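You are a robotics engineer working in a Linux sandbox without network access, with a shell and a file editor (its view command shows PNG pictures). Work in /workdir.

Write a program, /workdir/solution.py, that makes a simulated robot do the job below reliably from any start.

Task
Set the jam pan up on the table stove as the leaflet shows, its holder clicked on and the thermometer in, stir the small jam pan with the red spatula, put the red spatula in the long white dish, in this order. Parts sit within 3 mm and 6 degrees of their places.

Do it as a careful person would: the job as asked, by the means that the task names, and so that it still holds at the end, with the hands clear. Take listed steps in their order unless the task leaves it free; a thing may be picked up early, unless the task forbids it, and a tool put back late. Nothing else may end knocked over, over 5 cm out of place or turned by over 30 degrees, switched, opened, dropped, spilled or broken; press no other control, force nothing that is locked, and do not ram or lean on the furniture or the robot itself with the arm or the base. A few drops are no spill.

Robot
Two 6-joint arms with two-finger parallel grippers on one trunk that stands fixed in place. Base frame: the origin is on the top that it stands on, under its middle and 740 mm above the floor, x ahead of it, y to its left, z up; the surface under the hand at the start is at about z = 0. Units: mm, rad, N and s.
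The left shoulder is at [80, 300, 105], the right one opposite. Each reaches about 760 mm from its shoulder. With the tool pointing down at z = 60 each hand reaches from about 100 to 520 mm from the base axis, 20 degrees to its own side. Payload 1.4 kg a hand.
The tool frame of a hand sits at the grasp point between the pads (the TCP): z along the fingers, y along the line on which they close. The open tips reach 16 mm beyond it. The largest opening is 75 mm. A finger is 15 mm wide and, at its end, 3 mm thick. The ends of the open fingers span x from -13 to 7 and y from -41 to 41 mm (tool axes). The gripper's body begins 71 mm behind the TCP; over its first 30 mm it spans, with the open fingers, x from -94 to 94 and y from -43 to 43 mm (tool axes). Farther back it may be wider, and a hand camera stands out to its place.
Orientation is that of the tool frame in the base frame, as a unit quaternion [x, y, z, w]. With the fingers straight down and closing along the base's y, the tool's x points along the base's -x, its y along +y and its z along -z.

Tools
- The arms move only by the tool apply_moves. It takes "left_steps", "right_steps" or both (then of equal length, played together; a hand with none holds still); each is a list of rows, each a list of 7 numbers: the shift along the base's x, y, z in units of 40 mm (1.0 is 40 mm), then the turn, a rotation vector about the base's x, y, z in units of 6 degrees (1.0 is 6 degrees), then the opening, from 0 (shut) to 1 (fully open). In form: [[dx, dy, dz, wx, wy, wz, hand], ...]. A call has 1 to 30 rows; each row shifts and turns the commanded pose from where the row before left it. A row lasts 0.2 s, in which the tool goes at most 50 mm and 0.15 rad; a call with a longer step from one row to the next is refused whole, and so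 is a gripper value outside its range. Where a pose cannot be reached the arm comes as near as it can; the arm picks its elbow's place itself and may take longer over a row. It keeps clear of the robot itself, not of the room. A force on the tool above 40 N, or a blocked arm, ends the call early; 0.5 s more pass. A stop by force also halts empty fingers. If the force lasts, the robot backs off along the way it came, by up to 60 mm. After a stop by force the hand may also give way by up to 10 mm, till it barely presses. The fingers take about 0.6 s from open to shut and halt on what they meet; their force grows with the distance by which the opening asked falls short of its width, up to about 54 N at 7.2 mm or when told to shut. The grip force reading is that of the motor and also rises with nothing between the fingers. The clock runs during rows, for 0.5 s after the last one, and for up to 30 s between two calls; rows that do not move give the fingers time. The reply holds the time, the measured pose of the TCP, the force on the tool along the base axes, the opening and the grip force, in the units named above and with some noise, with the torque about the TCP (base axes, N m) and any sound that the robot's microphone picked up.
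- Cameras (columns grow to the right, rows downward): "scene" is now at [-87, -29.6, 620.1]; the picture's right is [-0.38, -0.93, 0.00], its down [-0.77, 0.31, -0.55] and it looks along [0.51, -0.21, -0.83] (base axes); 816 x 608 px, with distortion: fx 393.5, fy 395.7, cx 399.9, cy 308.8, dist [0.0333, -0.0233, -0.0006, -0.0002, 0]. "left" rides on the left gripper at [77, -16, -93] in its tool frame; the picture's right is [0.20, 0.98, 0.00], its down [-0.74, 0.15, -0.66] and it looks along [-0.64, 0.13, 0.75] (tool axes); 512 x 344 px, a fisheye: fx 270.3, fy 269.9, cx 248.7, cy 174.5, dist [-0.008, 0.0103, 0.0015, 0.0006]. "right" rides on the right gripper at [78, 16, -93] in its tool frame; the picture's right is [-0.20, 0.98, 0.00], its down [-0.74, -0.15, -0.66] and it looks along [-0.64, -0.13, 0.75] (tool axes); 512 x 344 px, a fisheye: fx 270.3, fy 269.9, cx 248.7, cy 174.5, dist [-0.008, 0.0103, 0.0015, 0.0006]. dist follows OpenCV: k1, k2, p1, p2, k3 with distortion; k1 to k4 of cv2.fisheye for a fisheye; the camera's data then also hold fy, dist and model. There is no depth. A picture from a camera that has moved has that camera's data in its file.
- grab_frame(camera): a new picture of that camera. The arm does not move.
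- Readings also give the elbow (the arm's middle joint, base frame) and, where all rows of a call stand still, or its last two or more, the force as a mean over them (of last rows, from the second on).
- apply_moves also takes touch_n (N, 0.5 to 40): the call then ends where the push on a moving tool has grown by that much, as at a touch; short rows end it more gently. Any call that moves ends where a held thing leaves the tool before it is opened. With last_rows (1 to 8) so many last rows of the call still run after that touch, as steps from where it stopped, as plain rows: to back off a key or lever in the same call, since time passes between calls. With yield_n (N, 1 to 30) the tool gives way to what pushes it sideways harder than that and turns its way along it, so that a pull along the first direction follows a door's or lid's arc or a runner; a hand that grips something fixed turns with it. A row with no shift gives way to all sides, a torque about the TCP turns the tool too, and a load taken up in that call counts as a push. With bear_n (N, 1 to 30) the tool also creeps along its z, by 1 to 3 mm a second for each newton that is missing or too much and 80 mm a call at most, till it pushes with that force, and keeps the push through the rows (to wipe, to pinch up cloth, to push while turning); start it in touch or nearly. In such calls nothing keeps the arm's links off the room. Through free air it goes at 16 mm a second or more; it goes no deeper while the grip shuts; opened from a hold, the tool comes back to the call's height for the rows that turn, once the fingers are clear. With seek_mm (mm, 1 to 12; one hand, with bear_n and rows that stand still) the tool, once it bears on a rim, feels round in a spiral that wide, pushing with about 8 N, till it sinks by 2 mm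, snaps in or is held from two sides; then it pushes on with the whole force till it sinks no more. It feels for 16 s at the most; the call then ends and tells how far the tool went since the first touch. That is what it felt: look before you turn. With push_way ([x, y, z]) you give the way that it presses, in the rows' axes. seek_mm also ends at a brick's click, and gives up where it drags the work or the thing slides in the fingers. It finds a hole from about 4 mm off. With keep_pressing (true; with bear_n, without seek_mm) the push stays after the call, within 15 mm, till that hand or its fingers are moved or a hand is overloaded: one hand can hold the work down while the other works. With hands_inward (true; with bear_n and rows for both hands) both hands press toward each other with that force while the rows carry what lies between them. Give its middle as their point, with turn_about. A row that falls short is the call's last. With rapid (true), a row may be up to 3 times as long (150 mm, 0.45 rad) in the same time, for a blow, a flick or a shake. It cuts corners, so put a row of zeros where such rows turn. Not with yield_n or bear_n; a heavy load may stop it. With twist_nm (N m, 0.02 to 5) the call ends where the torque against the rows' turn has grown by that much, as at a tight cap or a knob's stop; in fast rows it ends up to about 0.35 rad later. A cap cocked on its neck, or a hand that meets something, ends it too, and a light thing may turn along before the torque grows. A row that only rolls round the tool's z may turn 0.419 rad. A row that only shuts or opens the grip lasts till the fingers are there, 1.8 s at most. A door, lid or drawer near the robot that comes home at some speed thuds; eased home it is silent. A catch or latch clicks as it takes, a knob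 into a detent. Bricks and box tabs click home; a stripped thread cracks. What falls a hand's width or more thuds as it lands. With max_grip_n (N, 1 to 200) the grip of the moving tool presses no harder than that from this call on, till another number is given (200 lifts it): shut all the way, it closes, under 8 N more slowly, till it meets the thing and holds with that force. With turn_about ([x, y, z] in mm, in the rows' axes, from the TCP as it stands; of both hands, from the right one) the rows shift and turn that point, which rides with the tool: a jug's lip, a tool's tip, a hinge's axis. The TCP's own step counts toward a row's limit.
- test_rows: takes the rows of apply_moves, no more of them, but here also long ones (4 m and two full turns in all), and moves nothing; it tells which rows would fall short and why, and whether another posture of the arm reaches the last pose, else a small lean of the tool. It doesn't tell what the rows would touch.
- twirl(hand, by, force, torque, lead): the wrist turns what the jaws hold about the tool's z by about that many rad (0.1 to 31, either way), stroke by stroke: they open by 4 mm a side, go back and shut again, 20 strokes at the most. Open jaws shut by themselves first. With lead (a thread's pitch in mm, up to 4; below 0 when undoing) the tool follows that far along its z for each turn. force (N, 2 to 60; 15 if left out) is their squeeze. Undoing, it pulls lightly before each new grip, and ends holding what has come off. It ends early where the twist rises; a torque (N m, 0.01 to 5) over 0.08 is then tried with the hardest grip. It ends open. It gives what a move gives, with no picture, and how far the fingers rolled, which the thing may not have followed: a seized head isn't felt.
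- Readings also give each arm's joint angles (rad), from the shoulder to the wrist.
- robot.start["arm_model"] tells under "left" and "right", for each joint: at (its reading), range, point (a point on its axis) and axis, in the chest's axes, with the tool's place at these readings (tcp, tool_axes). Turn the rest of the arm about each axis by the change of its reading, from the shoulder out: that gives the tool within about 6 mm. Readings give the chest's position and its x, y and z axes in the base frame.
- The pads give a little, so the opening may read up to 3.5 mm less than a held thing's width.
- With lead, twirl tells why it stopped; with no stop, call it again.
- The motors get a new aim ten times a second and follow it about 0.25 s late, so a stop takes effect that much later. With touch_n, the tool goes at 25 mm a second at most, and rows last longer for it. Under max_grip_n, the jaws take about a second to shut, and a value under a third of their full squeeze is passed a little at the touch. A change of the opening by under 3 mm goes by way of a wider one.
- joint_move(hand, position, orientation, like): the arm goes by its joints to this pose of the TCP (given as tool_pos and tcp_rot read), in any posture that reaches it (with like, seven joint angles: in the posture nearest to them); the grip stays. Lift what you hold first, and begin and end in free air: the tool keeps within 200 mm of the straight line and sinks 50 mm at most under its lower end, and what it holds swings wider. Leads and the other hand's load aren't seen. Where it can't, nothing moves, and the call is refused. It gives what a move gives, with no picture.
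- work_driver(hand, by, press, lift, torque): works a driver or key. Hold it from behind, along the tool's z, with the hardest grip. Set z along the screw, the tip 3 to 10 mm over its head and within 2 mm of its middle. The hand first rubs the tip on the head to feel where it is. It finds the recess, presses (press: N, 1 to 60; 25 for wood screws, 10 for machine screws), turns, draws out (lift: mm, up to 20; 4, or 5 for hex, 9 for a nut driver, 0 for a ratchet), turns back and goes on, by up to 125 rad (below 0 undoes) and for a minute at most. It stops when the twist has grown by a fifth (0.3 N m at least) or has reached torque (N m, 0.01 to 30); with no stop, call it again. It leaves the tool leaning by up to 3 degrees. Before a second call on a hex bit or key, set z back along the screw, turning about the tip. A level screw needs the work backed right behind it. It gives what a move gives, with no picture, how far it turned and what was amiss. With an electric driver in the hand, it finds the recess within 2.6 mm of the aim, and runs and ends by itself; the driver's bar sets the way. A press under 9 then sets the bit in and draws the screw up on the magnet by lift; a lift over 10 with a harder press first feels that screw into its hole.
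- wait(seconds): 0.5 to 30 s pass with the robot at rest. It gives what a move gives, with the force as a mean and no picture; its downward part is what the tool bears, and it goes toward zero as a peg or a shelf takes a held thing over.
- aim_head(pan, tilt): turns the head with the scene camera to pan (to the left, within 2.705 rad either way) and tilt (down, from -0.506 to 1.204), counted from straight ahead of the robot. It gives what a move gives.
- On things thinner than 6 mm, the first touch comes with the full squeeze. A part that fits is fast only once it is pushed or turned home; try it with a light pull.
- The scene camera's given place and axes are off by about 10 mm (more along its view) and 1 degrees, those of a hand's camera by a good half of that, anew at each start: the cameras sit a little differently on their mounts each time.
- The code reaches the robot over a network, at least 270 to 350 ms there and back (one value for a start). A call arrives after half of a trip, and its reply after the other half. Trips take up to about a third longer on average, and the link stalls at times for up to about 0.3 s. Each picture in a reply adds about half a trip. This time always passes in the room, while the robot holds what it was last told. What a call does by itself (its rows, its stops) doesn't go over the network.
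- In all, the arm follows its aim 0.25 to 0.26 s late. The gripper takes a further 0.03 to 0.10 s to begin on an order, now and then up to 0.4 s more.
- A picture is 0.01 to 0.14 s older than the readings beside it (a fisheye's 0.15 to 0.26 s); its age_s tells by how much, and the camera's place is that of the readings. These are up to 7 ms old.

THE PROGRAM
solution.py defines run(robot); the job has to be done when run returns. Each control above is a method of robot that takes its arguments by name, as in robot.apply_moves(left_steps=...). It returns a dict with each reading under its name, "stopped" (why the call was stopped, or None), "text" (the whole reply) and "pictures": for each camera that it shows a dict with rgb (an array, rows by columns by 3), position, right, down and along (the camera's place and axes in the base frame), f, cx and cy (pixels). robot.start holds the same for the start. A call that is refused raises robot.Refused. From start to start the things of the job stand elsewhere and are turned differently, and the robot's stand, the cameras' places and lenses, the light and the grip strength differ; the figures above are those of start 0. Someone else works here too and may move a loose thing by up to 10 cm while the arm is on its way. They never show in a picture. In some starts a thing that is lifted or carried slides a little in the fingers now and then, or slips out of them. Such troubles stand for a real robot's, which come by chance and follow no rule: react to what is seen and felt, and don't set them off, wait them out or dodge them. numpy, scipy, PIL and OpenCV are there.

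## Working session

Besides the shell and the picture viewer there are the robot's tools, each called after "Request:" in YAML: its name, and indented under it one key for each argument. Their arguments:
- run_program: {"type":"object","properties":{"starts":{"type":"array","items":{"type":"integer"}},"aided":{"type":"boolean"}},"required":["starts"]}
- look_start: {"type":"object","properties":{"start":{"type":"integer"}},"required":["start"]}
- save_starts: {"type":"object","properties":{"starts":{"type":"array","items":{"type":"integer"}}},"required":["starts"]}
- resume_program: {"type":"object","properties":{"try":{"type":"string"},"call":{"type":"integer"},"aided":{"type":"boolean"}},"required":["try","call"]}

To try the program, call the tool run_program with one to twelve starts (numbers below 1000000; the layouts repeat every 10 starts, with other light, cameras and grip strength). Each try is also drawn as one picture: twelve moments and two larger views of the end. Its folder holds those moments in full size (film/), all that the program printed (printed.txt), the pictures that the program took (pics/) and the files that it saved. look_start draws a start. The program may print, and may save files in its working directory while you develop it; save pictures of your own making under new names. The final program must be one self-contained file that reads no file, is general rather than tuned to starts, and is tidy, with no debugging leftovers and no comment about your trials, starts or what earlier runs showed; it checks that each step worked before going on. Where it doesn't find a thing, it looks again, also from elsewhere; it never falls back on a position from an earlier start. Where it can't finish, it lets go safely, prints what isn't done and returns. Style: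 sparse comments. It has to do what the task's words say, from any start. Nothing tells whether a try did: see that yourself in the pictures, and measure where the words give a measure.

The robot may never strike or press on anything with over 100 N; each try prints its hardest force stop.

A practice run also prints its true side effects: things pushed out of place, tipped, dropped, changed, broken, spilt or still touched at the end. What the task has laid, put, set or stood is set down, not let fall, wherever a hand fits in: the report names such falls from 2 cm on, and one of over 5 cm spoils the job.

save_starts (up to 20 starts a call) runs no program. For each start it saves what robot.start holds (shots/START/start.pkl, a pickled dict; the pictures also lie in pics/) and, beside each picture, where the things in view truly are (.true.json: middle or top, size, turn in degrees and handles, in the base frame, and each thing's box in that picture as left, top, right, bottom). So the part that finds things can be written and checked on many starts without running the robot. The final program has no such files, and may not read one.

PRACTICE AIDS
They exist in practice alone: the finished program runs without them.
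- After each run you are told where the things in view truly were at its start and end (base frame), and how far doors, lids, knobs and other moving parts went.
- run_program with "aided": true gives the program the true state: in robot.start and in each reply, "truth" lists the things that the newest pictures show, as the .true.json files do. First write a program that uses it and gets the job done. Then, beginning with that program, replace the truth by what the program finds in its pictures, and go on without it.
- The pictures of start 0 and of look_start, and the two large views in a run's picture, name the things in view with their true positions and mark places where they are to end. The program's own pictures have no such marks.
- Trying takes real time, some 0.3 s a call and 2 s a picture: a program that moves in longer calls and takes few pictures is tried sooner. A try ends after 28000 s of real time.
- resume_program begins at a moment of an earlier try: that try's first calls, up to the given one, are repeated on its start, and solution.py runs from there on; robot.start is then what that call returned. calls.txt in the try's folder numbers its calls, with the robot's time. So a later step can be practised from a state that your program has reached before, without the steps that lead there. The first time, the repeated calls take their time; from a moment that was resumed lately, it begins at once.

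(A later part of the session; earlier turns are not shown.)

Request:
run_program:
  starts: [240,241,242,243,244,245,246,247,248,249]

```text
start 240: the program ran to its end; ended at 682 s after 347 calls; force stops 0; side effects: none; picture: runs/047_start240/film.png
truly, at the start (base frame, mm): table stove middle [329.0, -255.0, 36.0], turned 99.0 degrees; brass burner crown middle [354.0, -507.0, 18.0], turned -18.0 degrees; small burner lid middle [449.0, -503.0, 20.0], turned -178.0 degrees; pan support middle [218.0, 33.0, 32.0], turned -51.0 degrees; small jam pan middle [471.0, 72.0, 48.0], turned -91.0 degrees; sugar thermometer middle [368.0, -687.0, 28.0], turned -88.0 degrees; thermometer holder middle [246.0, -511.0, 40.0], turned -88.0 degrees; red spatula middle [358.0, -602.0, 28.0], turned -88.0 degrees; stove dish top [595.0, -630.0, 4.0], turned -90.0 degrees; blue t-shirt middle [354.0, 310.0, 32.0], its own corners (two of the hem, then the upper outer ends) [[350.0, 389.0, 1.0], [358.0, 317.0, 1.0], [256.0, 261.0, 1.0], [431.0, 365.0, 1.0]], the middle of its top edge [332.0, 226.0, 5.0], 20% lying open; tool board middle [367.0, -587.0, 20.0], turned -88.0 degrees; green jar cloth middle [628.0, 315.0, 15.0], its own corners [[594.0, 358.0, 3.0], [609.0, 224.0, 35.0], [683.0, 219.0, 10.0], [699.0, 363.0, 1.0]], 39% lying open; pan board middle [379.0, 49.0, 5.0], turned -91.0 degrees; checked tea towel middle [330.0, -828.0, 26.0], its own corners [[342.0, -760.0, 1.0], [235.0, -794.0, 1.0], [270.0, -888.0, 1.0], [355.0, -780.0, 38.0]], 21% lying open
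truly, at the end (base frame, mm): table stove middle [329.0, -255.0, 36.0], turned 99.0 degrees; pan support middle [322.0, -255.0, 78.0], turned -81.0 degrees; small jam pan middle [318.0, -255.0, 130.0], turned 100.0 degrees; sugar thermometer middle [262.0, -265.0, 199.0], turned -80.0 degrees; thermometer holder middle [255.0, -266.0, 167.0], turned 100.0 degrees; red spatula middle [597.0, -630.0, 9.0], turned 178.0 degrees; stove dish top [595.0, -630.0, 4.0], turned -90.0 degrees; pan board middle [379.0, 49.0, 5.0], turned -91.0 degrees; blue t-shirt middle [354.0, 310.0, 32.0], its own corners (two of the hem, then the upper outer ends) [[350.0, 389.0, 1.0], [358.0, 317.0, 1.0], [256.0, 261.0, 1.0], [431.0, 365.0, 1.0]], the middle of its top edge [332.0, 226.0, 5.0], 20% lying open; strawberry jam middle [372.0, -198.0, 808.0], turned -20.0 degrees; green jar cloth middle [628.0, 315.0, 15.0], its own corners [[594.0, 358.0, 3.0], [609.0, 224.0, 35.0], [683.0, 219.0, 10.0], [699.0, 363.0, 1.0]], 39% lying open; gift board middle [455.0, -70.0, 765.0], turned 0.0 degrees
Done: the stove is set up, the jam is stirred and the spatula lies in the dish.

start 241: the program ran to its end; ended at 677 s after 369 calls; force stops 0; side effects: none; picture: runs/047_start241/film.png
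truly, at the start (base frame, mm): table stove middle [273.0, 44.0, 36.0], turned 166.0 degrees; brass burner crown middle [347.0, -210.0, 18.0], turned -17.0 degrees; small burner lid middle [442.0, -206.0, 20.0], turned -177.0 degrees; pan support middle [257.0, 362.0, 32.0], turned 128.0 degrees; small jam pan middle [481.0, 385.0, 48.0], turned -90.0 degrees; sugar thermometer middle [362.0, -390.0, 28.0], turned -87.0 degrees; thermometer holder middle [239.0, -215.0, 40.0], turned -87.0 degrees; red spatula middle [351.0, -305.0, 28.0], turned -87.0 degrees; stove dish top [595.0, -330.0, 4.0], turned -90.0 degrees; tool board middle [360.0, -290.0, 20.0], turned -87.0 degrees; pan board middle [390.0, 360.0, 5.0], turned -90.0 degrees; long white dish middle [595.0, -330.0, 8.0], turned -90.0 degrees; checked tea towel middle [330.0, -528.0, 26.0], its own corners [[342.0, -460.0, 1.0], [235.0, -494.0, 1.0], [270.0, -588.0, 1.0], [355.0, -480.0, 38.0]], 21% lying open; blue t-shirt middle [354.0, 610.0, 32.0], its own corners (two of the hem, then the upper outer ends) [[350.0, 689.0, 1.0], [358.0, 617.0, 1.0], [256.0, 561.0, 1.0], [431.0, 665.0, 1.0]], the middle of its top edge [332.0, 526.0, 5.0], 20% lying open; table stove leaflet middle [670.0, 45.0, 133.0], turned -90.0 degrees; green jar cloth middle [628.0, 615.0, 15.0], its own corners [[594.0, 658.0, 3.0], [609.0, 524.0, 35.0], [683.0, 519.0, 10.0], [699.0, 663.0, 1.0]], 39% lying open
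truly, at the end (base frame, mm): table stove middle [273.0, 44.0, 36.0], turned 166.0 degrees; pan support middle [271.0, 39.0, 78.0], turned 76.0 degrees; small jam pan middle [271.0, 37.0, 130.0], turned 166.0 degrees; sugar thermometer middle [257.0, -20.0, 199.0], turned -16.0 degrees; thermometer holder middle [255.0, -26.0, 167.0], turned 167.0 degrees; red spatula middle [596.0, -328.0, 9.0], turned 0.0 degrees; stove dish top [595.0, -330.0, 4.0], turned -90.0 degrees; pan board middle [390.0, 360.0, 5.0], turned -90.0 degrees; tool board middle [360.0, -290.0, 20.0], turned -87.0 degrees; blue t-shirt middle [354.0, 610.0, 32.0], its own corners (two of the hem, then the upper outer ends) [[350.0, 689.0, 1.0], [358.0, 617.0, 1.0], [256.0, 561.0, 1.0], [431.0, 665.0, 1.0]], the middle of its top edge [332.0, 526.0, 5.0], 20% lying open; checked tea towel middle [330.0, -528.0, 26.0], its own corners [[342.0, -460.0, 1.0], [235.0, -494.0, 1.0], [270.0, -588.0, 1.0], [355.0, -480.0, 38.0]], 21% lying open; table stove leaflet middle [670.0, 45.0, 133.0], turned -90.0 degrees
Done: the stove is set up, the jam is stirred and the spatula lies in the dish.

start 242: the program ran to its end; ended at 706 s after 348 calls; force stops 0; side effects: none; picture: runs/047_start242/film.png
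truly, at the start (base frame, mm): table stove middle [310.0, -268.0, 36.0], turned 170.0 degrees; brass burner crown middle [361.0, -506.0, 18.0], turned -19.0 degrees; small burner lid middle [456.0, -505.0, 20.0], turned -179.0 degrees; pan support middle [229.0, 80.0, 32.0], turned -77.0 degrees; small jam pan middle [455.0, 82.0, 48.0], turned -92.0 degrees; sugar thermometer middle [371.0, -686.0, 28.0], turned -89.0 degrees; thermometer holder middle [253.0, -508.0, 40.0], turned -89.0 degrees; red spatula middle [363.0, -601.0, 28.0], turned -89.0 degrees; stove dish top [595.0, -630.0, 4.0], turned -90.0 degrees; blue t-shirt middle [354.0, 310.0, 32.0], its own corners (two of the hem, then the upper outer ends) [[350.0, 389.0, 1.0], [358.0, 317.0, 1.0], [256.0, 261.0, 1.0], [431.0, 365.0, 1.0]], the middle of its top edge [332.0, 226.0, 5.0], 20% lying open; green jar cloth middle [628.0, 315.0, 15.0], its own corners [[594.0, 358.0, 3.0], [609.0, 224.0, 35.0], [683.0, 219.0, 10.0], [699.0, 363.0, 1.0]], 39% lying open; pan board middle [363.0, 59.0, 5.0], turned -92.0 degrees; table stove leaflet middle [670.0, -255.0, 133.0], turned -90.0 degrees; tool board middle [372.0, -586.0, 20.0], turned -89.0 degrees; long white dish middle [595.0, -630.0, 8.0], turned -90.0 degrees
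truly, at the end (base frame, mm): table stove middle [310.0, -268.0, 36.0], turned 170.0 degrees; pan support middle [308.0, -274.0, 78.0], turned -100.0 degrees; small jam pan middle [309.0, -277.0, 130.0], turned 169.0 degrees; sugar thermometer middle [299.0, -335.0, 199.0], turned -11.0 degrees; thermometer holder middle [297.0, -340.0, 167.0], turned 169.0 degrees; red spatula middle [599.0, -630.0, 9.0], turned 179.0 degrees; stove dish top [595.0, -630.0, 4.0], turned -90.0 degrees; pan board middle [363.0, 59.0, 5.0], turned -92.0 degrees; blue t-shirt middle [354.0, 310.0, 32.0], its own corners (two of the hem, then the upper outer ends) [[350.0, 389.0, 1.0], [358.0, 317.0, 1.0], [256.0, 261.0, 1.0], [431.0, 365.0, 1.0]], the middle of its top edge [332.0, 226.0, 5.0], 20% lying open
Done: the stove is set up, the jam is stirred and the spatula lies in the dish.

start 243: the program ran to its end; ended at 759 s after 379 calls; force stops 0; side effects: none; picture: runs/047_start243/film.png
truly, at the start (base frame, mm): table stove middle [254.0, 44.0, 36.0], turned 174.0 degrees; brass burner crown middle [355.0, -200.0, 18.0], turned -20.0 degrees; small burner lid middle [450.0, -201.0, 20.0], turned 180.0 degrees; pan support middle [300.0, 322.0, 32.0], turned -91.0 degrees; small jam pan middle [476.0, 386.0, 48.0], turned -91.0 degrees; sugar thermometer middle [362.0, -380.0, 28.0], turned -90.0 degrees; thermometer holder middle [247.0, -200.0, 40.0], turned -90.0 degrees; red spatula middle [354.0, -295.0, 28.0], turned -90.0 degrees; stove dish top [595.0, -330.0, 4.0], turned -90.0 degrees; tool board middle [364.0, -280.0, 20.0], turned -90.0 degrees; pan board middle [385.0, 363.0, 5.0], turned -91.0 degrees; long white dish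 middle [595.0, -330.0, 8.0], turned -90.0 degrees; checked tea towel middle [330.0, -528.0, 26.0], its own corners [[342.0, -460.0, 1.0], [235.0, -494.0, 1.0], [270.0, -588.0, 1.0], [355.0, -480.0, 38.0]], 21% lying open; blue t-shirt middle [354.0, 610.0, 32.0], its own corners (two of the hem, then the upper outer ends) [[350.0, 689.0, 1.0], [358.0, 617.0, 1.0], [256.0, 561.0, 1.0], [431.0, 665.0, 1.0]], the middle of its top edge [332.0, 526.0, 5.0], 20% lying open; table stove leaflet middle [670.0, 45.0, 133.0], turned -90.0 degrees; green jar cloth middle [628.0, 615.0, 15.0], its own corners [[594.0, 658.0, 3.0], [609.0, 524.0, 35.0], [683.0, 519.0, 10.0], [699.0, 663.0, 1.0]], 39% lying open
truly, at the end (base frame, mm): table stove middle [254.0, 44.0, 36.0], turned 174.0 degrees; pan support middle [253.0, 39.0, 78.0], turned 174.0 degrees; small jam pan middle [253.0, 35.0, 130.0], turned 175.0 degrees; sugar thermometer middle [247.0, -23.0, 199.0], turned -6.0 degrees; thermometer holder middle [247.0, -29.0, 167.0], turned 174.0 degrees; red spatula middle [595.0, -329.0, 9.0], turned 1.0 degrees; stove dish top [595.0, -330.0, 4.0], turned -90.0 degrees; pan board middle [385.0, 363.0, 5.0], turned -91.0 degrees; blue t-shirt middle [354.0, 610.0, 32.0], its own corners (two of the hem, then the upper outer ends) [[350.0, 689.0, 1.0], [358.0, 617.0, 1.0], [256.0, 561.0, 1.0], [431.0, 665.0, 1.0]], the middle of its top edge [332.0, 526.0, 5.0], 20% lying open; table stove leaflet middle [670.0, 45.0, 133.0], turned -90.0 degrees; tool board middle [364.0, -280.0, 20.0], turned -90.0 degrees; green jar cloth middle [628.0, 615.0, 15.0], its own corners [[594.0, 658.0, 3.0], [609.0, 524.0, 35.0], [683.0, 519.0, 10.0], [699.0, 663.0, 1.0]], 39% lying open
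Done: the stove is set up, the jam is stirred and the spatula lies in the dish.

start 244: the program ran to its end; ended at 704 s after 392 calls; force stops 0; side effects: none; picture: runs/047_start244/film.png
truly, at the start (base frame, mm): table stove middle [383.0, -242.0, 36.0], turned -75.0 degrees; brass burner crown middle [363.0, -504.0, 18.0], turned -19.0 degrees; small burner lid middle [458.0, -503.0, 20.0], turned -179.0 degrees; pan support middle [253.0, 75.0, 32.0], turned 9.0 degrees; small jam pan middle [481.0, 85.0, 48.0], turned -90.0 degrees; sugar thermometer middle [372.0, -684.0, 28.0], turned -89.0 degrees; thermometer holder middle [255.0, -505.0, 40.0], turned -89.0 degrees; red spatula middle [364.0, -599.0, 28.0], turned -89.0 degrees; stove dish top [595.0, -630.0, 4.0], turned -90.0 degrees; blue t-shirt middle [353.0, 310.0, 32.0], its own corners (two of the hem, then the upper outer ends) [[350.0, 389.0, 1.0], [358.0, 317.0, 1.0], [256.0, 261.0, 1.0], [431.0, 365.0, 1.0]], the middle of its top edge [332.0, 226.0, 5.0], 20% lying open; tool board middle [374.0, -584.0, 20.0], turned -89.0 degrees; green jar cloth middle [628.0, 315.0, 15.0], its own corners [[594.0, 358.0, 3.0], [609.0, 224.0, 35.0], [683.0, 219.0, 10.0], [699.0, 363.0, 1.0]], 39% lying open; pan board middle [390.0, 60.0, 5.0], turned -90.0 degrees; checked tea towel middle [330.0, -828.0, 26.0], its own corners [[342.0, -760.0, 1.0], [235.0, -794.0, 1.0], [270.0, -888.0, 1.0], [355.0, -780.0, 38.0]], 21% lying open
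truly, at the end (base frame, mm): table stove middle [383.0, -242.0, 36.0], turned -75.0 degrees; pan support middle [388.0, -240.0, 78.0], turned -75.0 degrees; small jam pan middle [392.0, -240.0, 130.0], turned -75.0 degrees; sugar thermometer middle [449.0, -225.0, 199.0], turned -75.0 degrees; thermometer holder middle [454.0, -223.0, 167.0], turned -75.0 degrees; red spatula middle [596.0, -631.0, 9.0], turned -1.0 degrees; stove dish top [595.0, -630.0, 4.0], turned -90.0 degrees; blue t-shirt middle [354.0, 310.0, 32.0], its own corners (two of the hem, then the upper outer ends) [[350.0, 389.0, 1.0], [358.0, 317.0, 1.0], [256.0, 261.0, 1.0], [431.0, 365.0, 1.0]], the middle of its top edge [332.0, 226.0, 5.0], 20% lying open; pan board middle [390.0, 60.0, 5.0], turned -90.0 degrees; tool board middle [374.0, -584.0, 20.0], turned -89.0 degrees; green jar cloth middle [628.0, 315.0, 15.0], its own corners [[594.0, 358.0, 3.0], [609.0, 224.0, 35.0], [683.0, 219.0, 10.0], [699.0, 363.0, 1.0]], 39% lying open
Done: the stove is set up, the jam is stirred and the spatula lies in the dish.

start 245: the program ran to its end; ended at 615 s after 326 calls; force stops 0; side effects: none; picture: runs/047_start245/film.png
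truly, at the start (base frame, mm): table stove middle [274.0, 56.0, 36.0], turned 92.0 degrees; brass burner crown middle [346.0, -202.0, 18.0], turned -18.0 degrees; small burner lid middle [441.0, -198.0, 20.0], turned -178.0 degrees; pan support middle [301.0, 314.0, 32.0], turned -92.0 degrees; small jam pan middle [478.0, 377.0, 48.0], turned -92.0 degrees; sugar thermometer middle [360.0, -381.0, 28.0], turned -88.0 degrees; thermometer holder middle [238.0, -206.0, 40.0], turned -88.0 degrees; red spatula middle [349.0, -297.0, 28.0], turned -88.0 degrees; stove dish top [595.0, -330.0, 4.0], turned -90.0 degrees; tool board middle [359.0, -281.0, 20.0], turned -88.0 degrees; pan board middle [386.0, 354.0, 5.0], turned -92.0 degrees; long white dish middle [595.0, -330.0, 8.0], turned -90.0 degrees; checked tea towel middle [330.0, -528.0, 26.0], its own corners [[342.0, -460.0, 1.0], [235.0, -494.0, 1.0], [270.0, -588.0, 1.0], [355.0, -480.0, 38.0]], 21% lying open; blue t-shirt middle [354.0, 610.0, 32.0], its own corners (two of the hem, then the upper outer ends) [[350.0, 689.0, 1.0], [358.0, 617.0, 1.0], [256.0, 561.0, 1.0], [431.0, 665.0, 1.0]], the middle of its top edge [332.0, 526.0, 5.0], 20% lying open; table stove leaflet middle [670.0, 45.0, 133.0], turned -90.0 degrees; green jar cloth middle [628.0, 615.0, 15.0], its own corners [[594.0, 658.0, 3.0], [609.0, 524.0, 35.0], [683.0, 519.0, 10.0], [699.0, 663.0, 1.0]], 39% lying open
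truly, at the end (base frame, mm): table stove middle [274.0, 56.0, 36.0], turned 92.0 degrees; pan support middle [268.0, 56.0, 78.0], turned -88.0 degrees; small jam pan middle [265.0, 56.0, 130.0], turned 92.0 degrees; sugar thermometer middle [207.0, 52.0, 199.0], turned -88.0 degrees; thermometer holder middle [200.0, 53.0, 167.0], turned 92.0 degrees; red spatula middle [597.0, -329.0, 9.0], turned 180.0 degrees; stove dish top [595.0, -330.0, 4.0], turned -90.0 degrees; pan board middle [386.0, 354.0, 5.0], turned -92.0 degrees; tool board middle [359.0, -281.0, 20.0], turned -88.0 degrees; table stove leaflet middle [670.0, 45.0, 133.0], turned -90.0 degrees; checked tea towel middle [330.0, -528.0, 26.0], its own corners [[342.0, -460.0, 1.0], [235.0, -494.0, 1.0], [270.0, -588.0, 1.0], [355.0, -480.0, 38.0]], 21% lying open; long white dish middle [595.0, -330.0, 8.0], turned -90.0 degrees
Done: the stove is set up, the jam is stirred and the spatula lies in the dish.

start 246: the program ran to its end; ended at 1004 s after 526 calls; force stops 0; side effects: none; picture: runs/047_start246/film.png
truly, at the start (base frame, mm): table stove middle [385.0, -279.0, 36.0], turned -81.0 degrees; brass burner crown middle [357.0, -496.0, 18.0], turned -22.0 degrees; small burner lid middle [452.0, -499.0, 20.0], turned 178.0 degrees; pan support middle [249.0, 91.0, 32.0], turned 14.0 degrees; small jam pan middle [481.0, 85.0, 48.0], turned -90.0 degrees; sugar thermometer middle [358.0, -676.0, 28.0], turned -92.0 degrees; thermometer holder middle [249.0, -493.0, 40.0], turned -92.0 degrees; red spatula middle [354.0, -591.0, 28.0], turned -92.0 degrees; stove dish top [595.0, -630.0, 4.0], turned -90.0 degrees; blue t-shirt middle [353.0, 310.0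, 32.0], its own corners (two of the hem, then the upper outer ends) [[350.0, 389.0, 1.0], [358.0, 317.0, 1.0], [256.0, 261.0, 1.0], [431.0, 365.0, 1.0]], the middle of its top edge [332.0, 226.0, 5.0], 20% lying open; tool board middle [364.0, -576.0, 20.0], turned -92.0 degrees; green jar cloth middle [628.0, 315.0, 15.0], its own corners [[594.0, 358.0, 3.0], [609.0, 224.0, 35.0], [683.0, 219.0, 10.0], [699.0, 363.0, 1.0]], 39% lying open; pan board middle [390.0, 60.0, 5.0], turned -90.0 degrees; checked tea towel middle [330.0, -828.0, 26.0], its own corners [[342.0, -760.0, 1.0], [235.0, -794.0, 1.0], [270.0, -888.0, 1.0], [355.0, -780.0, 38.0]], 21% lying open
truly, at the end (base frame, mm): table stove middle [306.0, -236.0, 36.0], turned -86.0 degrees; pan support middle [313.0, -237.0, 78.0], turned 4.0 degrees; small jam pan middle [316.0, -236.0, 130.0], turned -86.0 degrees; sugar thermometer middle [375.0, -233.0, 199.0], turned -86.0 degrees; thermometer holder middle [380.0, -231.0, 167.0], turned -86.0 degrees; red spatula middle [601.0, -628.0, 9.0], turned 1.0 degrees; stove dish top [595.0, -630.0, 4.0], turned -90.0 degrees; blue t-shirt middle [354.0, 310.0, 32.0], its own corners (two of the hem, then the upper outer ends) [[350.0, 389.0, 1.0], [358.0, 317.0, 1.0], [256.0, 261.0, 1.0], [431.0, 365.0, 1.0]], the middle of its top edge [332.0, 226.0, 5.0], 20% lying open; pan board middle [390.0, 60.0, 5.0], turned -90.0 degrees; tool board middle [364.0, -576.0, 20.0], turned -92.0 degrees; green jar cloth middle [628.0, 315.0, 15.0], its own corners [[594.0, 358.0, 3.0], [609.0, 224.0, 35.0], [683.0, 219.0, 10.0], [699.0, 363.0, 1.0]], 39% lying open; table stove leaflet middle [670.0, -255.0, 133.0], turned -90.0 degrees
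Done: the stove is set up, the jam is stirred and the spatula lies in the dish.

start 247: the program ran to its end; ended at 743 s after 360 calls; force stops 0; side effects: none; picture: runs/047_start247/film.png
truly, at the start (base frame, mm): table stove middle [408.0, -271.0, 36.0], turned 99.0 degrees; brass burner crown middle [350.0, -506.0, 18.0], turned -25.0 degrees; small burner lid middle [445.0, -515.0, 20.0], turned 175.0 degrees; pan support middle [219.0, 59.0, 32.0], turned -104.0 degrees; small jam pan middle [489.0, 52.0, 48.0], turned 176.0 degrees; sugar thermometer middle [341.0, -686.0, 28.0], turned -95.0 degrees; thermometer holder middle [243.0, -496.0, 40.0], turned -95.0 degrees; red spatula middle [342.0, -601.0, 28.0], turned -95.0 degrees; stove dish top [595.0, -630.0, 4.0], turned -90.0 degrees; blue t-shirt middle [354.0, 310.0, 32.0], its own corners (two of the hem, then the upper outer ends) [[350.0, 389.0, 1.0], [358.0, 317.0, 1.0], [256.0, 261.0, 1.0], [431.0, 365.0, 1.0]], the middle of its top edge [332.0, 226.0, 5.0], 20% lying open; tool board middle [353.0, -587.0, 20.0], turned -95.0 degrees; green jar cloth middle [628.0, 315.0, 15.0], its own corners [[594.0, 358.0, 3.0], [609.0, 224.0, 35.0], [683.0, 219.0, 10.0], [699.0, 363.0, 1.0]], 39% lying open; pan board middle [368.0, 58.0, 5.0], turned -92.0 degrees; checked tea towel middle [330.0, -828.0, 26.0], its own corners [[342.0, -760.0, 1.0], [235.0, -794.0, 1.0], [270.0, -888.0, 1.0], [355.0, -780.0, 38.0]], 21% lying open
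truly, at the end (base frame, mm): table stove middle [408.0, -271.0, 36.0], turned 99.0 degrees; pan support middle [402.0, -272.0, 78.0], turned -171.0 degrees; small jam pan middle [398.0, -271.0, 130.0], turned 98.0 degrees; sugar thermometer middle [340.0, -279.0, 199.0], turned -82.0 degrees; thermometer holder middle [334.0, -280.0, 167.0], turned 98.0 degrees; red spatula middle [593.0, -633.0, 9.0], turned -1.0 degrees; stove dish top [595.0, -630.0, 4.0], turned -90.0 degrees; pan board middle [368.0, 58.0, 5.0], turned -92.0 degrees; blue t-shirt middle [354.0, 310.0, 32.0], its own corners (two of the hem, then the upper outer ends) [[350.0, 389.0, 1.0], [358.0, 317.0, 1.0], [256.0, 261.0, 1.0], [431.0, 365.0, 1.0]], the middle of its top edge [332.0, 226.0, 5.0], 20% lying open; table stove leaflet middle [670.0, -255.0, 133.0], turned -90.0 degrees
Done: the stove is set up, the jam is stirred and the spatula lies in the dish.

start 248: the program ran to its end; ended at 773 s after 405 calls; force stops 0; side effects: none; picture: runs/047_start248/film.png
truly, at the start (base frame, mm): table stove middle [305.0, -264.0, 36.0], turned 15.0 degrees; brass burner crown middle [365.0, -495.0, 18.0], turned -20.0 degrees; small burner lid middle [460.0, -495.0, 20.0], turned 180.0 degrees; pan support middle [244.0, 44.0, 32.0], turned -110.0 degrees; small jam pan middle [454.0, 80.0, 48.0], turned -91.0 degrees; sugar thermometer middle [373.0, -675.0, 28.0], turned -90.0 degrees; thermometer holder middle [257.0, -495.0, 40.0], turned -90.0 degrees; red spatula middle [365.0, -590.0, 28.0], turned -90.0 degrees; stove dish top [595.0, -630.0, 4.0], turned -90.0 degrees; blue t-shirt middle [354.0, 310.0, 32.0], its own corners (two of the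 hem, then the upper outer ends) [[350.0, 389.0, 1.0], [358.0, 317.0, 1.0], [256.0, 261.0, 1.0], [431.0, 365.0, 1.0]], the middle of its top edge [332.0, 226.0, 5.0], 20% lying open; tool board middle [375.0, -575.0, 20.0], turned -90.0 degrees; green jar cloth middle [628.0, 315.0, 15.0], its own corners [[594.0, 358.0, 3.0], [609.0, 224.0, 35.0], [683.0, 219.0, 10.0], [699.0, 363.0, 1.0]], 39% lying open; pan board middle [363.0, 57.0, 5.0], turned -91.0 degrees; checked tea towel middle [330.0, -828.0, 26.0], its own corners [[342.0, -760.0, 1.0], [235.0, -794.0, 1.0], [270.0, -888.0, 1.0], [355.0, -780.0, 38.0]], 21% lying open
truly, at the end (base frame, mm): table stove middle [305.0, -264.0, 36.0], turned 15.0 degrees; pan support middle [302.0, -259.0, 78.0], turned -165.0 degrees; small jam pan middle [301.0, -255.0, 130.0], turned 14.0 degrees; sugar thermometer middle [287.0, -199.0, 199.0], turned 13.0 degrees; thermometer holder middle [286.0, -192.0, 167.0], turned 14.0 degrees; red spatula middle [597.0, -626.0, 9.0], turned 179.0 degrees; stove dish top [595.0, -630.0, 4.0], turned -90.0 degrees; tool board middle [375.0, -575.0, 20.0], turned -90.0 degrees; pan board middle [363.0, 57.0, 5.0], turned -91.0 degrees; checked tea towel middle [330.0, -828.0, 26.0], its own corners [[342.0, -760.0, 1.0], [235.0, -794.0, 1.0], [270.0, -888.0, 1.0], [355.0, -780.0, 38.0]], 21% lying open; long white dish middle [595.0, -630.0, 8.0], turned -90.0 degrees; blue t-shirt middle [354.0, 310.0, 32.0], its own corners (two of the hem, then the upper outer ends) [[350.0, 389.0, 1.0], [358.0, 317.0, 1.0], [256.0, 261.0, 1.0], [431.0, 365.0, 1.0]], the middle of its top edge [332.0, 226.0, 5.0], 20% lying open
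Done: the stove is set up, the jam is stirred and the spatula lies in the dish.

start 249: the program ran to its end; ended at 686 s after 328 calls; force stops 0; side effects: none; picture: runs/047_start249/film.png
truly, at the start (base frame, mm): table stove middle [376.0, -256.0, 36.0], turned -97.0 degrees; brass burner crown middle [365.0, -495.0, 18.0], turned -20.0 degrees; small burner lid middle [460.0, -495.0, 20.0], turned 180.0 degrees; pan support middle [241.0, 77.0, 32.0], turned -157.0 degrees; small jam pan middle [468.0, 75.0, 48.0], turned -91.0 degrees; sugar thermometer middle [373.0, -675.0, 28.0], turned -90.0 degrees; thermometer holder middle [257.0, -495.0, 40.0], turned -90.0 degrees; red spatula middle [365.0, -590.0, 28.0], turned -90.0 degrees; stove dish top [595.0, -630.0, 4.0], turned -90.0 degrees; blue t-shirt middle [353.0, 310.0, 32.0], its own corners (two of the hem, then the upper outer ends) [[350.0, 389.0, 1.0], [358.0, 317.0, 1.0], [256.0, 261.0, 1.0], [431.0, 365.0, 1.0]], the middle of its top edge [332.0, 226.0, 5.0], 20% lying open; green jar cloth middle [628.0, 315.0, 15.0], its own corners [[594.0, 358.0, 3.0], [609.0, 224.0, 35.0], [683.0, 219.0, 10.0], [699.0, 363.0, 1.0]], 39% lying open; pan board middle [376.0, 51.0, 5.0], turned -91.0 degrees; table stove leaflet middle [670.0, -227.0, 133.0], turned -89.0 degrees; tool board middle [375.0, -575.0, 20.0], turned -90.0 degrees; long white dish middle [595.0, -630.0, 8.0], turned -90.0 degrees
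truly, at the end (base frame, mm): table stove middle [376.0, -256.0, 36.0], turned -97.0 degrees; pan support middle [382.0, -256.0, 78.0], turned 173.0 degrees; small jam pan middle [386.0, -257.0, 130.0], turned -97.0 degrees; sugar thermometer middle [445.0, -263.0, 199.0], turned -98.0 degrees; thermometer holder middle [451.0, -264.0, 167.0], turned -96.0 degrees; red spatula middle [594.0, -629.0, 9.0], turned -1.0 degrees; stove dish top [595.0, -630.0, 4.0], turned -90.0 degrees; pan board middle [376.0, 51.0, 5.0], turned -91.0 degrees; blue t-shirt middle [354.0, 310.0, 32.0], its own corners (two of the hem, then the upper outer ends) [[350.0, 389.0, 1.0], [358.0, 317.0, 1.0], [256.0, 261.0, 1.0], [431.0, 365.0, 1.0]], the middle of its top edge [332.0, 226.0, 5.0], 20% lying open; green jar cloth middle [628.0, 315.0, 15.0], its own corners [[594.0, 358.0, 3.0], [609.0, 224.0, 35.0], [683.0, 219.0, 10.0], [699.0, 363.0, 1.0]], 39% lying open; tool board middle [375.0, -575.0, 20.0], turned -90.0 degrees; checked tea towel middle [330.0, -828.0, 26.0], its own corners [[342.0, -760.0, 1.0], [235.0, -794.0, 1.0], [270.0, -888.0, 1.0], [355.0, -780.0, 38.0]], 21% lying open; table stove leaflet middle [670.0, -227.0, 133.0], turned -89.0 degrees; long white dish middle [595.0, -630.0, 8.0], turned -90.0 degrees
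Done: the stove is set up, the jam is stirred and the spatula lies in the dish.
```

```bash
cd /workdir/dev; cat m44.py; cat ends.py; cat pv.py; python ends.py 047; ls /workdir/runs/047_start246 | head; head -5 /workdir/runs/047_start246/calls.txt
```

```text
import numpy as np
D={220:((329,-255,99),(322,-256,-81),(319,-255,99),(255,-265,99),(261,-265,-81)),
221:((273,44,166),(274,38,76),(273,35,166),(257,-28,167),(259,-22,-15)),
222:((310,-268,170),(309,-273,-100),(308,-276,170),(298,-339,170),(300,-333,-10)),
223:((254,44,174),(253,39,-96),(252,34,173),(244,-30,173),(246,-23,-8)),
224:((383,-242,-75),(388,-242,-75),(392,-241,-77),(454,-226,-77),(449,-228,-77)),
225:((274,56,92),(268,58,-88),(264,57,93),(199,54,92),(206,55,-88)),
226:((385,-279,-81),(392,-277,-81),(395,-279,-81),(459,-268,-81),(453,-269,-83)),
227:((408,-271,99),(402,-271,-171),(399,-271,99),(335,-281,99),(342,-281,-80)),
228:((305,-264,15),(302,-258,-165),(301,-256,14),(285,-193,14),(286,-200,14)),
229:((376,-256,-97),(383,-257,173),(385,-259,-97),(450,-267,-98),(444,-265,81))}
def loc(a,b):
    y=np.radians(a[2]);d=np.subtract(b[:2],a[:2]);return np.array([[np.cos(y),np.sin(y)],[-np.sin(y),np.cos(y)]])@d
np.set_printoptions(precision=1,suppress=True)
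for s,(st,su,pa,ho,th) in D.items():
    print(s,'support',loc(st,su),'pan',loc(st,pa),'holder/pan',loc(pa,ho),'therm/holder',loc(ho,th),'turn',(su[2]-st[2]+45)%90-45,pa[2]-st[2],ho[2]-pa[2],(th[2]-ho[2]+90)%180-90)
import cv2,glob,sys,numpy as np
ims=[]
for d in sorted(glob.glob('/workdir/runs/%s*'%sys.argv[1])):
    im=cv2.imread(sorted(glob.glob(d+'/film/*'))[-1]);h,w=im.shape[:2]
    im=cv2.resize(im[int(.05*h):int(.65*h),int(.25*w):int(.85*w)],(360,270));cv2.putText(im,d.split('start')[1],(4,18),0,.6,(0,255,255),2);ims.append(im)
while len(ims)%4: ims.append(0*ims[0])
cv2.imwrite('/workdir/tmp/a.png',np.vstack([np.hstack(ims[i:i+4]) for i in range(0,len(ims),4)]))
"""pv.py run from to [step]: the program's own pictures"""
import sys,glob,cv2,numpy as np,os
run,a,b=sys.argv[1],int(sys.argv[2]),int(sys.argv[3]);cam=sys.argv[4] if len(sys.argv)>4 else ''
fs=[f for f in sorted(glob.glob(f'/workdir/runs/{run}/pics/*{cam}.png')) if a<=int(os.path.basename(f).split('_')[0])<=b]
ims=[]
for f in fs[:12]:
    im=cv2.imread(f)
    im=np.ascontiguousarray(im[::-1,::-1] if im.shape[1]==512 else im[40:384,150:662])
    cv2.putText(im,os.path.basename(f)[:-4],(5,20),0,.6,(0,255,255),2);ims.append(im)
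while len(ims)%3: ims.append(0*ims[0])
cv2.imwrite('/workdir/tmp/a.png',np.vstack([np.hstack(ims[i:i+3]) for i in range(0,len(ims),3)]));print(len(fs))
calls.txt
film
film.png
pics
printed.txt
solution.py
1 1.5 s apply_moves
2 3.1 s apply_moves
3 5.8 s apply_moves
4 8.7 s apply_moves
5 9.0 s grab_frame
```

```bash
cd /workdir/dev; cat > m47.py <<'E'
import numpy as np
D={240:((329,-255,99),(322,-255,-81),(318,-255,100),(255,-266,100),(262,-265,-80)),
241:((273,44,166),(271,39,76),(271,37,166),(255,-26,167),(257,-20,-16)),
242:((310,-268,170),(308,-274,-100),(309,-277,169),(297,-340,169),(299,-335,-11)),
243:((254,44,174),(253,39,174),(253,35,175),(247,-29,174),(247,-23,-6)),
244:((383,-242,-75),(388,-240,-75),(392,-240,-75),(454,-223,-75),(449,-225,-75)),
245:((274,56,92),(268,56,-88),(265,56,92),(200,53,92),(207,52,-88)),
246:((306,-236,-86),(313,-237,4),(316,-236,-86),(380,-231,-86),(375,-233,-86)),
247:((408,-271,99),(402,-272,-171),(398,-271,98),(334,-280,98),(340,-279,-82)),
248:((305,-264,15),(302,-259,-165),(301,-255,14),(286,-192,14),(287,-199,13)),
249:((376,-256,-97),(382,-256,173),(386,-257,-97),(451,-264,-96),(445,-263,-98))}
for k,(s,u,p,h,t) in D.items():
    y=lambda a:np.array([-np.sin(np.radians(a)),np.cos(np.radians(a))])
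    w=lambda a,m:(a+m/2)%m-m/2
    n=np.linalg.norm
    S,U,P,H,T=[np.array(v[:2],float) for v in (s,u,p,h,t)]
    print(k,'sup %.1f %d'%(n(U-S-6*y(s[2])),w(u[2]-s[2],90)),'pan %.1f %d'%(n(P-S-9.2*y(s[2])),w(p[2]-s[2],360)),
      'holder %.1f %d'%(n(H-P-64.6*y(p[2])),w(h[2]-p[2],360)),'thermo %.1f %d'%(n(T-H+6*y(h[2])),w(t[2]-h[2],180)))
E
python m47.py
```

```text
240 sup 1.4 0 pan 2.4 1 holder 0.7 0 thermo 1.1 0
241 sup 1.0 0 pan 1.9 0 holder 0.5 1 thermo 0.7 -3
242 sup 1.0 0 pan 0.6 -1 holder 0.5 0 thermo 1.2 0
243 sup 1.0 0 pan 0.2 1 holder 0.5 -1 thermo 0.6 0
244 sup 0.9 0 pan 0.4 0 holder 0.5 0 thermo 0.9 0
245 sup 0.2 0 pan 0.4 0 holder 0.9 0 thermo 1.6 0
246 sup 1.7 0 pan 1.0 0 holder 0.7 0 thermo 1.9 0
247 sup 0.1 0 pan 1.7 -1 holder 0.0 0 thermo 0.2 0
248 sup 1.7 0 pan 1.6 -1 holder 0.7 0 thermo 1.3 -1
249 sup 0.7 0 pan 0.9 0 holder 1.2 1 thermo 0.4 -2
```

View /workdir/tmp/a.png

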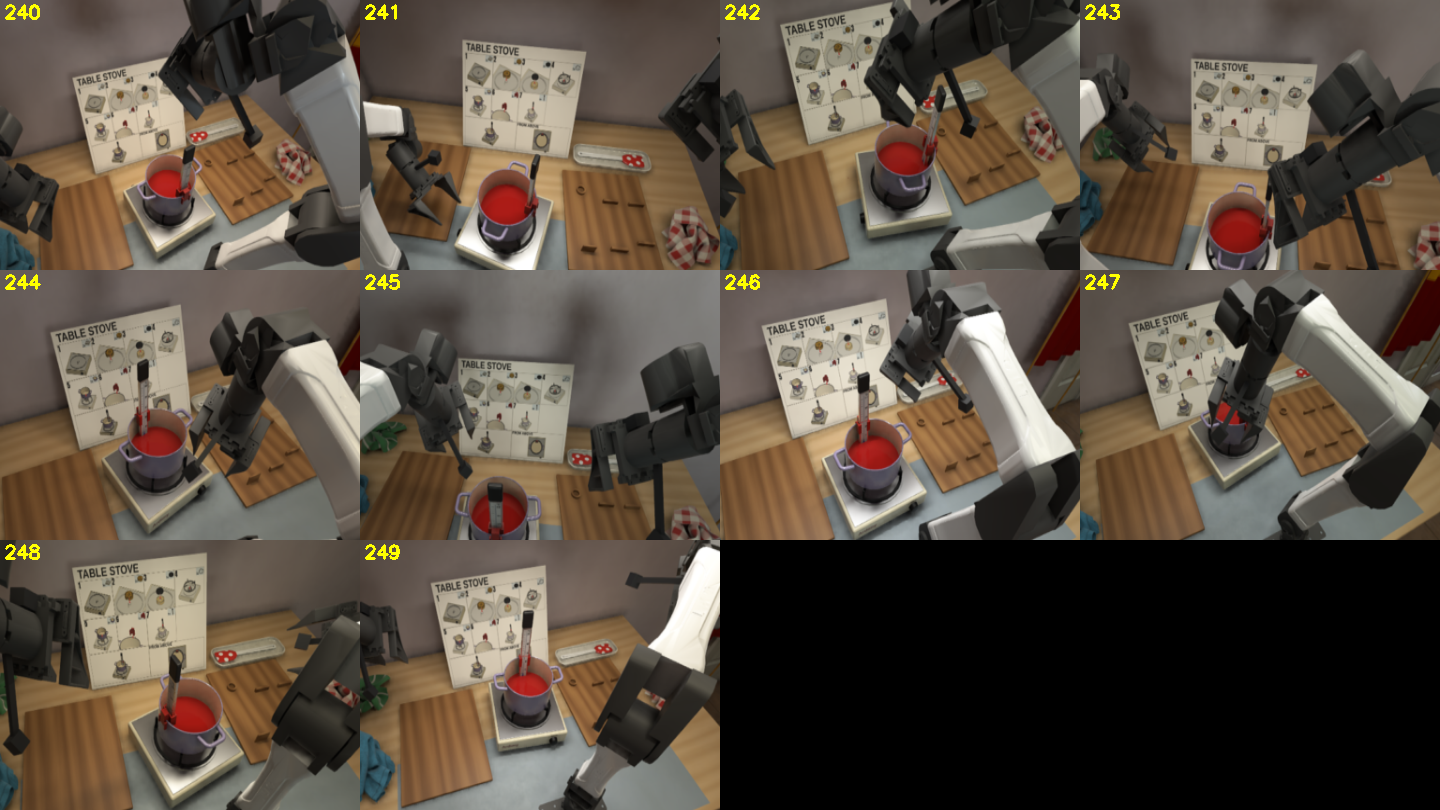

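View /workdir/runs/047_start246/film.png

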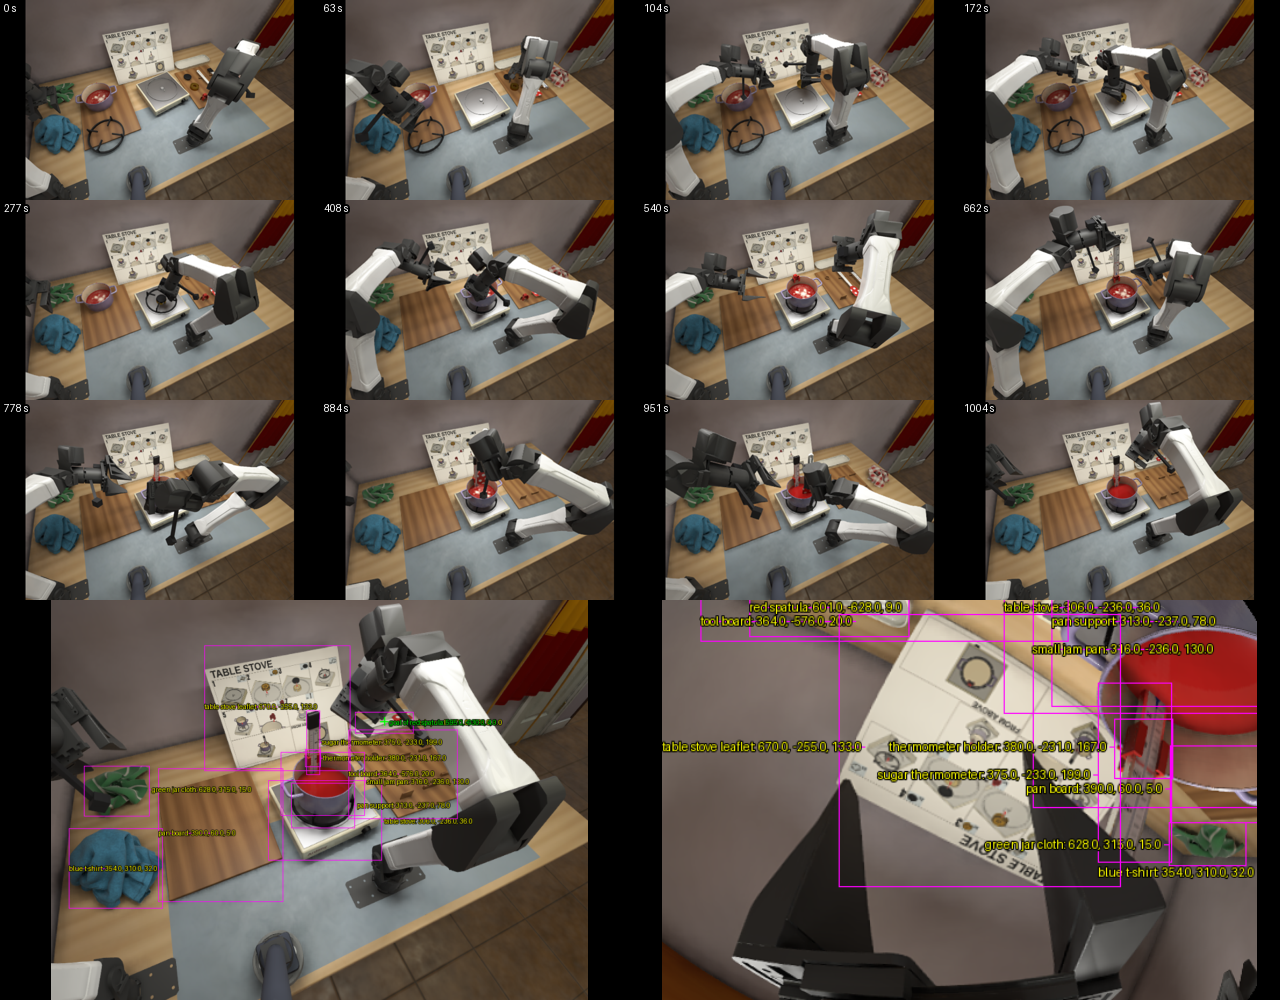

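View /workdir/runs/047_start240/film.png

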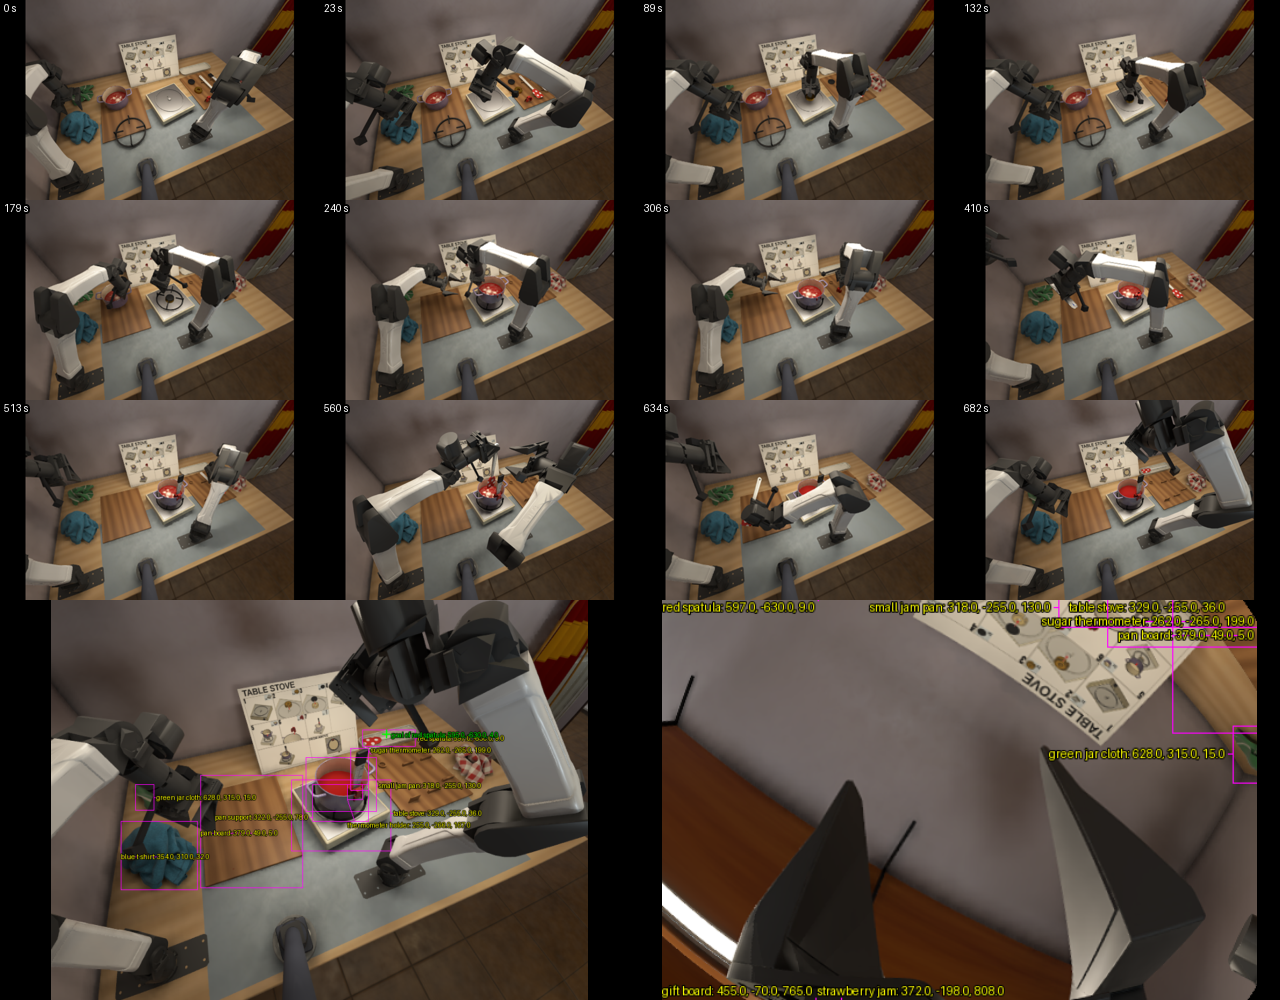

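```bash
cd /workdir/runs; for d in 047_*; do echo $d $(ls $d/pics/*.png | wc -l); cat $d/printed.txt; awk '{$1="";$2="";$3="";print}' $d/calls.txt | sort | uniq -c | tr '\n' ';'; echo; done; grep -l "strawberry jam" -r /workdir/shots --include=*.true.json | head -3; grep -l "gift board" -r /workdir/shots /workdir/runs --include=*.json --include=*.txt | head
```

```text
047_start240 151
Done: the stove is set up, the jam is stirred and the spatula lies in the dish.
    199    apply_moves;    148    grab_frame;
047_start241 172
Done: the stove is set up, the jam is stirred and the spatula lies in the dish.
    200    apply_moves;    169    grab_frame;
047_start242 148
Done: the stove is set up, the jam is stirred and the spatula lies in the dish.
    203    apply_moves;    145    grab_frame;
047_start243 167
Done: the stove is set up, the jam is stirred and the spatula lies in the dish.
    215    apply_moves;    164    grab_frame;
047_start244 167
Done: the stove is set up, the jam is stirred and the spatula lies in the dish.
    228    apply_moves;    164    grab_frame;
047_start245 140
Done: the stove is set up, the jam is stirred and the spatula lies in the dish.
    189    apply_moves;    137    grab_frame;
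047_start246 229
Done: the stove is set up, the jam is stirred and the spatula lies in the dish.
    300    apply_moves;    226    grab_frame;
047_start247 155
Done: the stove is set up, the jam is stirred and the spatula lies in the dish.
    208    apply_moves;    152    grab_frame;
047_start248 171
Done: the stove is set up, the jam is stirred and the spatula lies in the dish.
    237    apply_moves;    168    grab_frame;
047_start249 141
Done: the stove is set up, the jam is stirred and the spatula lies in the dish.
    190    apply_moves;    138    grab_frame;
```

```bash
cd /workdir/dev; cat > sheet.py <<'E'
import sys,glob,cv2,numpy as np,os
run,a,b,out=sys.argv[1],int(sys.argv[2]),int(sys.argv[3]),sys.argv[4]
fs=sorted(glob.glob(f'/workdir/runs/{run}/pics/*.png'))[a:b]
ims=[]
for f in fs:
    im=cv2.imread(f)
    im=np.ascontiguousarray(im[::-1,::-1] if im.shape[1]==512 else im[40:384,150:662])
    im=cv2.resize(im,(224,150),interpolation=cv2.INTER_AREA)
    cv2.putText(im,os.path.basename(f)[:-4],(3,12),0,.4,(0,255,255),1);ims.append(im)
while len(ims)%8: ims.append(0*ims[0])
cv2.imwrite('/workdir/tmp/'+out,np.vstack([np.hstack(ims[i:i+8]) for i in range(0,len(ims),8)]))
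E
python sheet.py 047_start246 0 72 s1.png; python sheet.py 047_start246 157 229 s2.png
```

```text
(no output)
```

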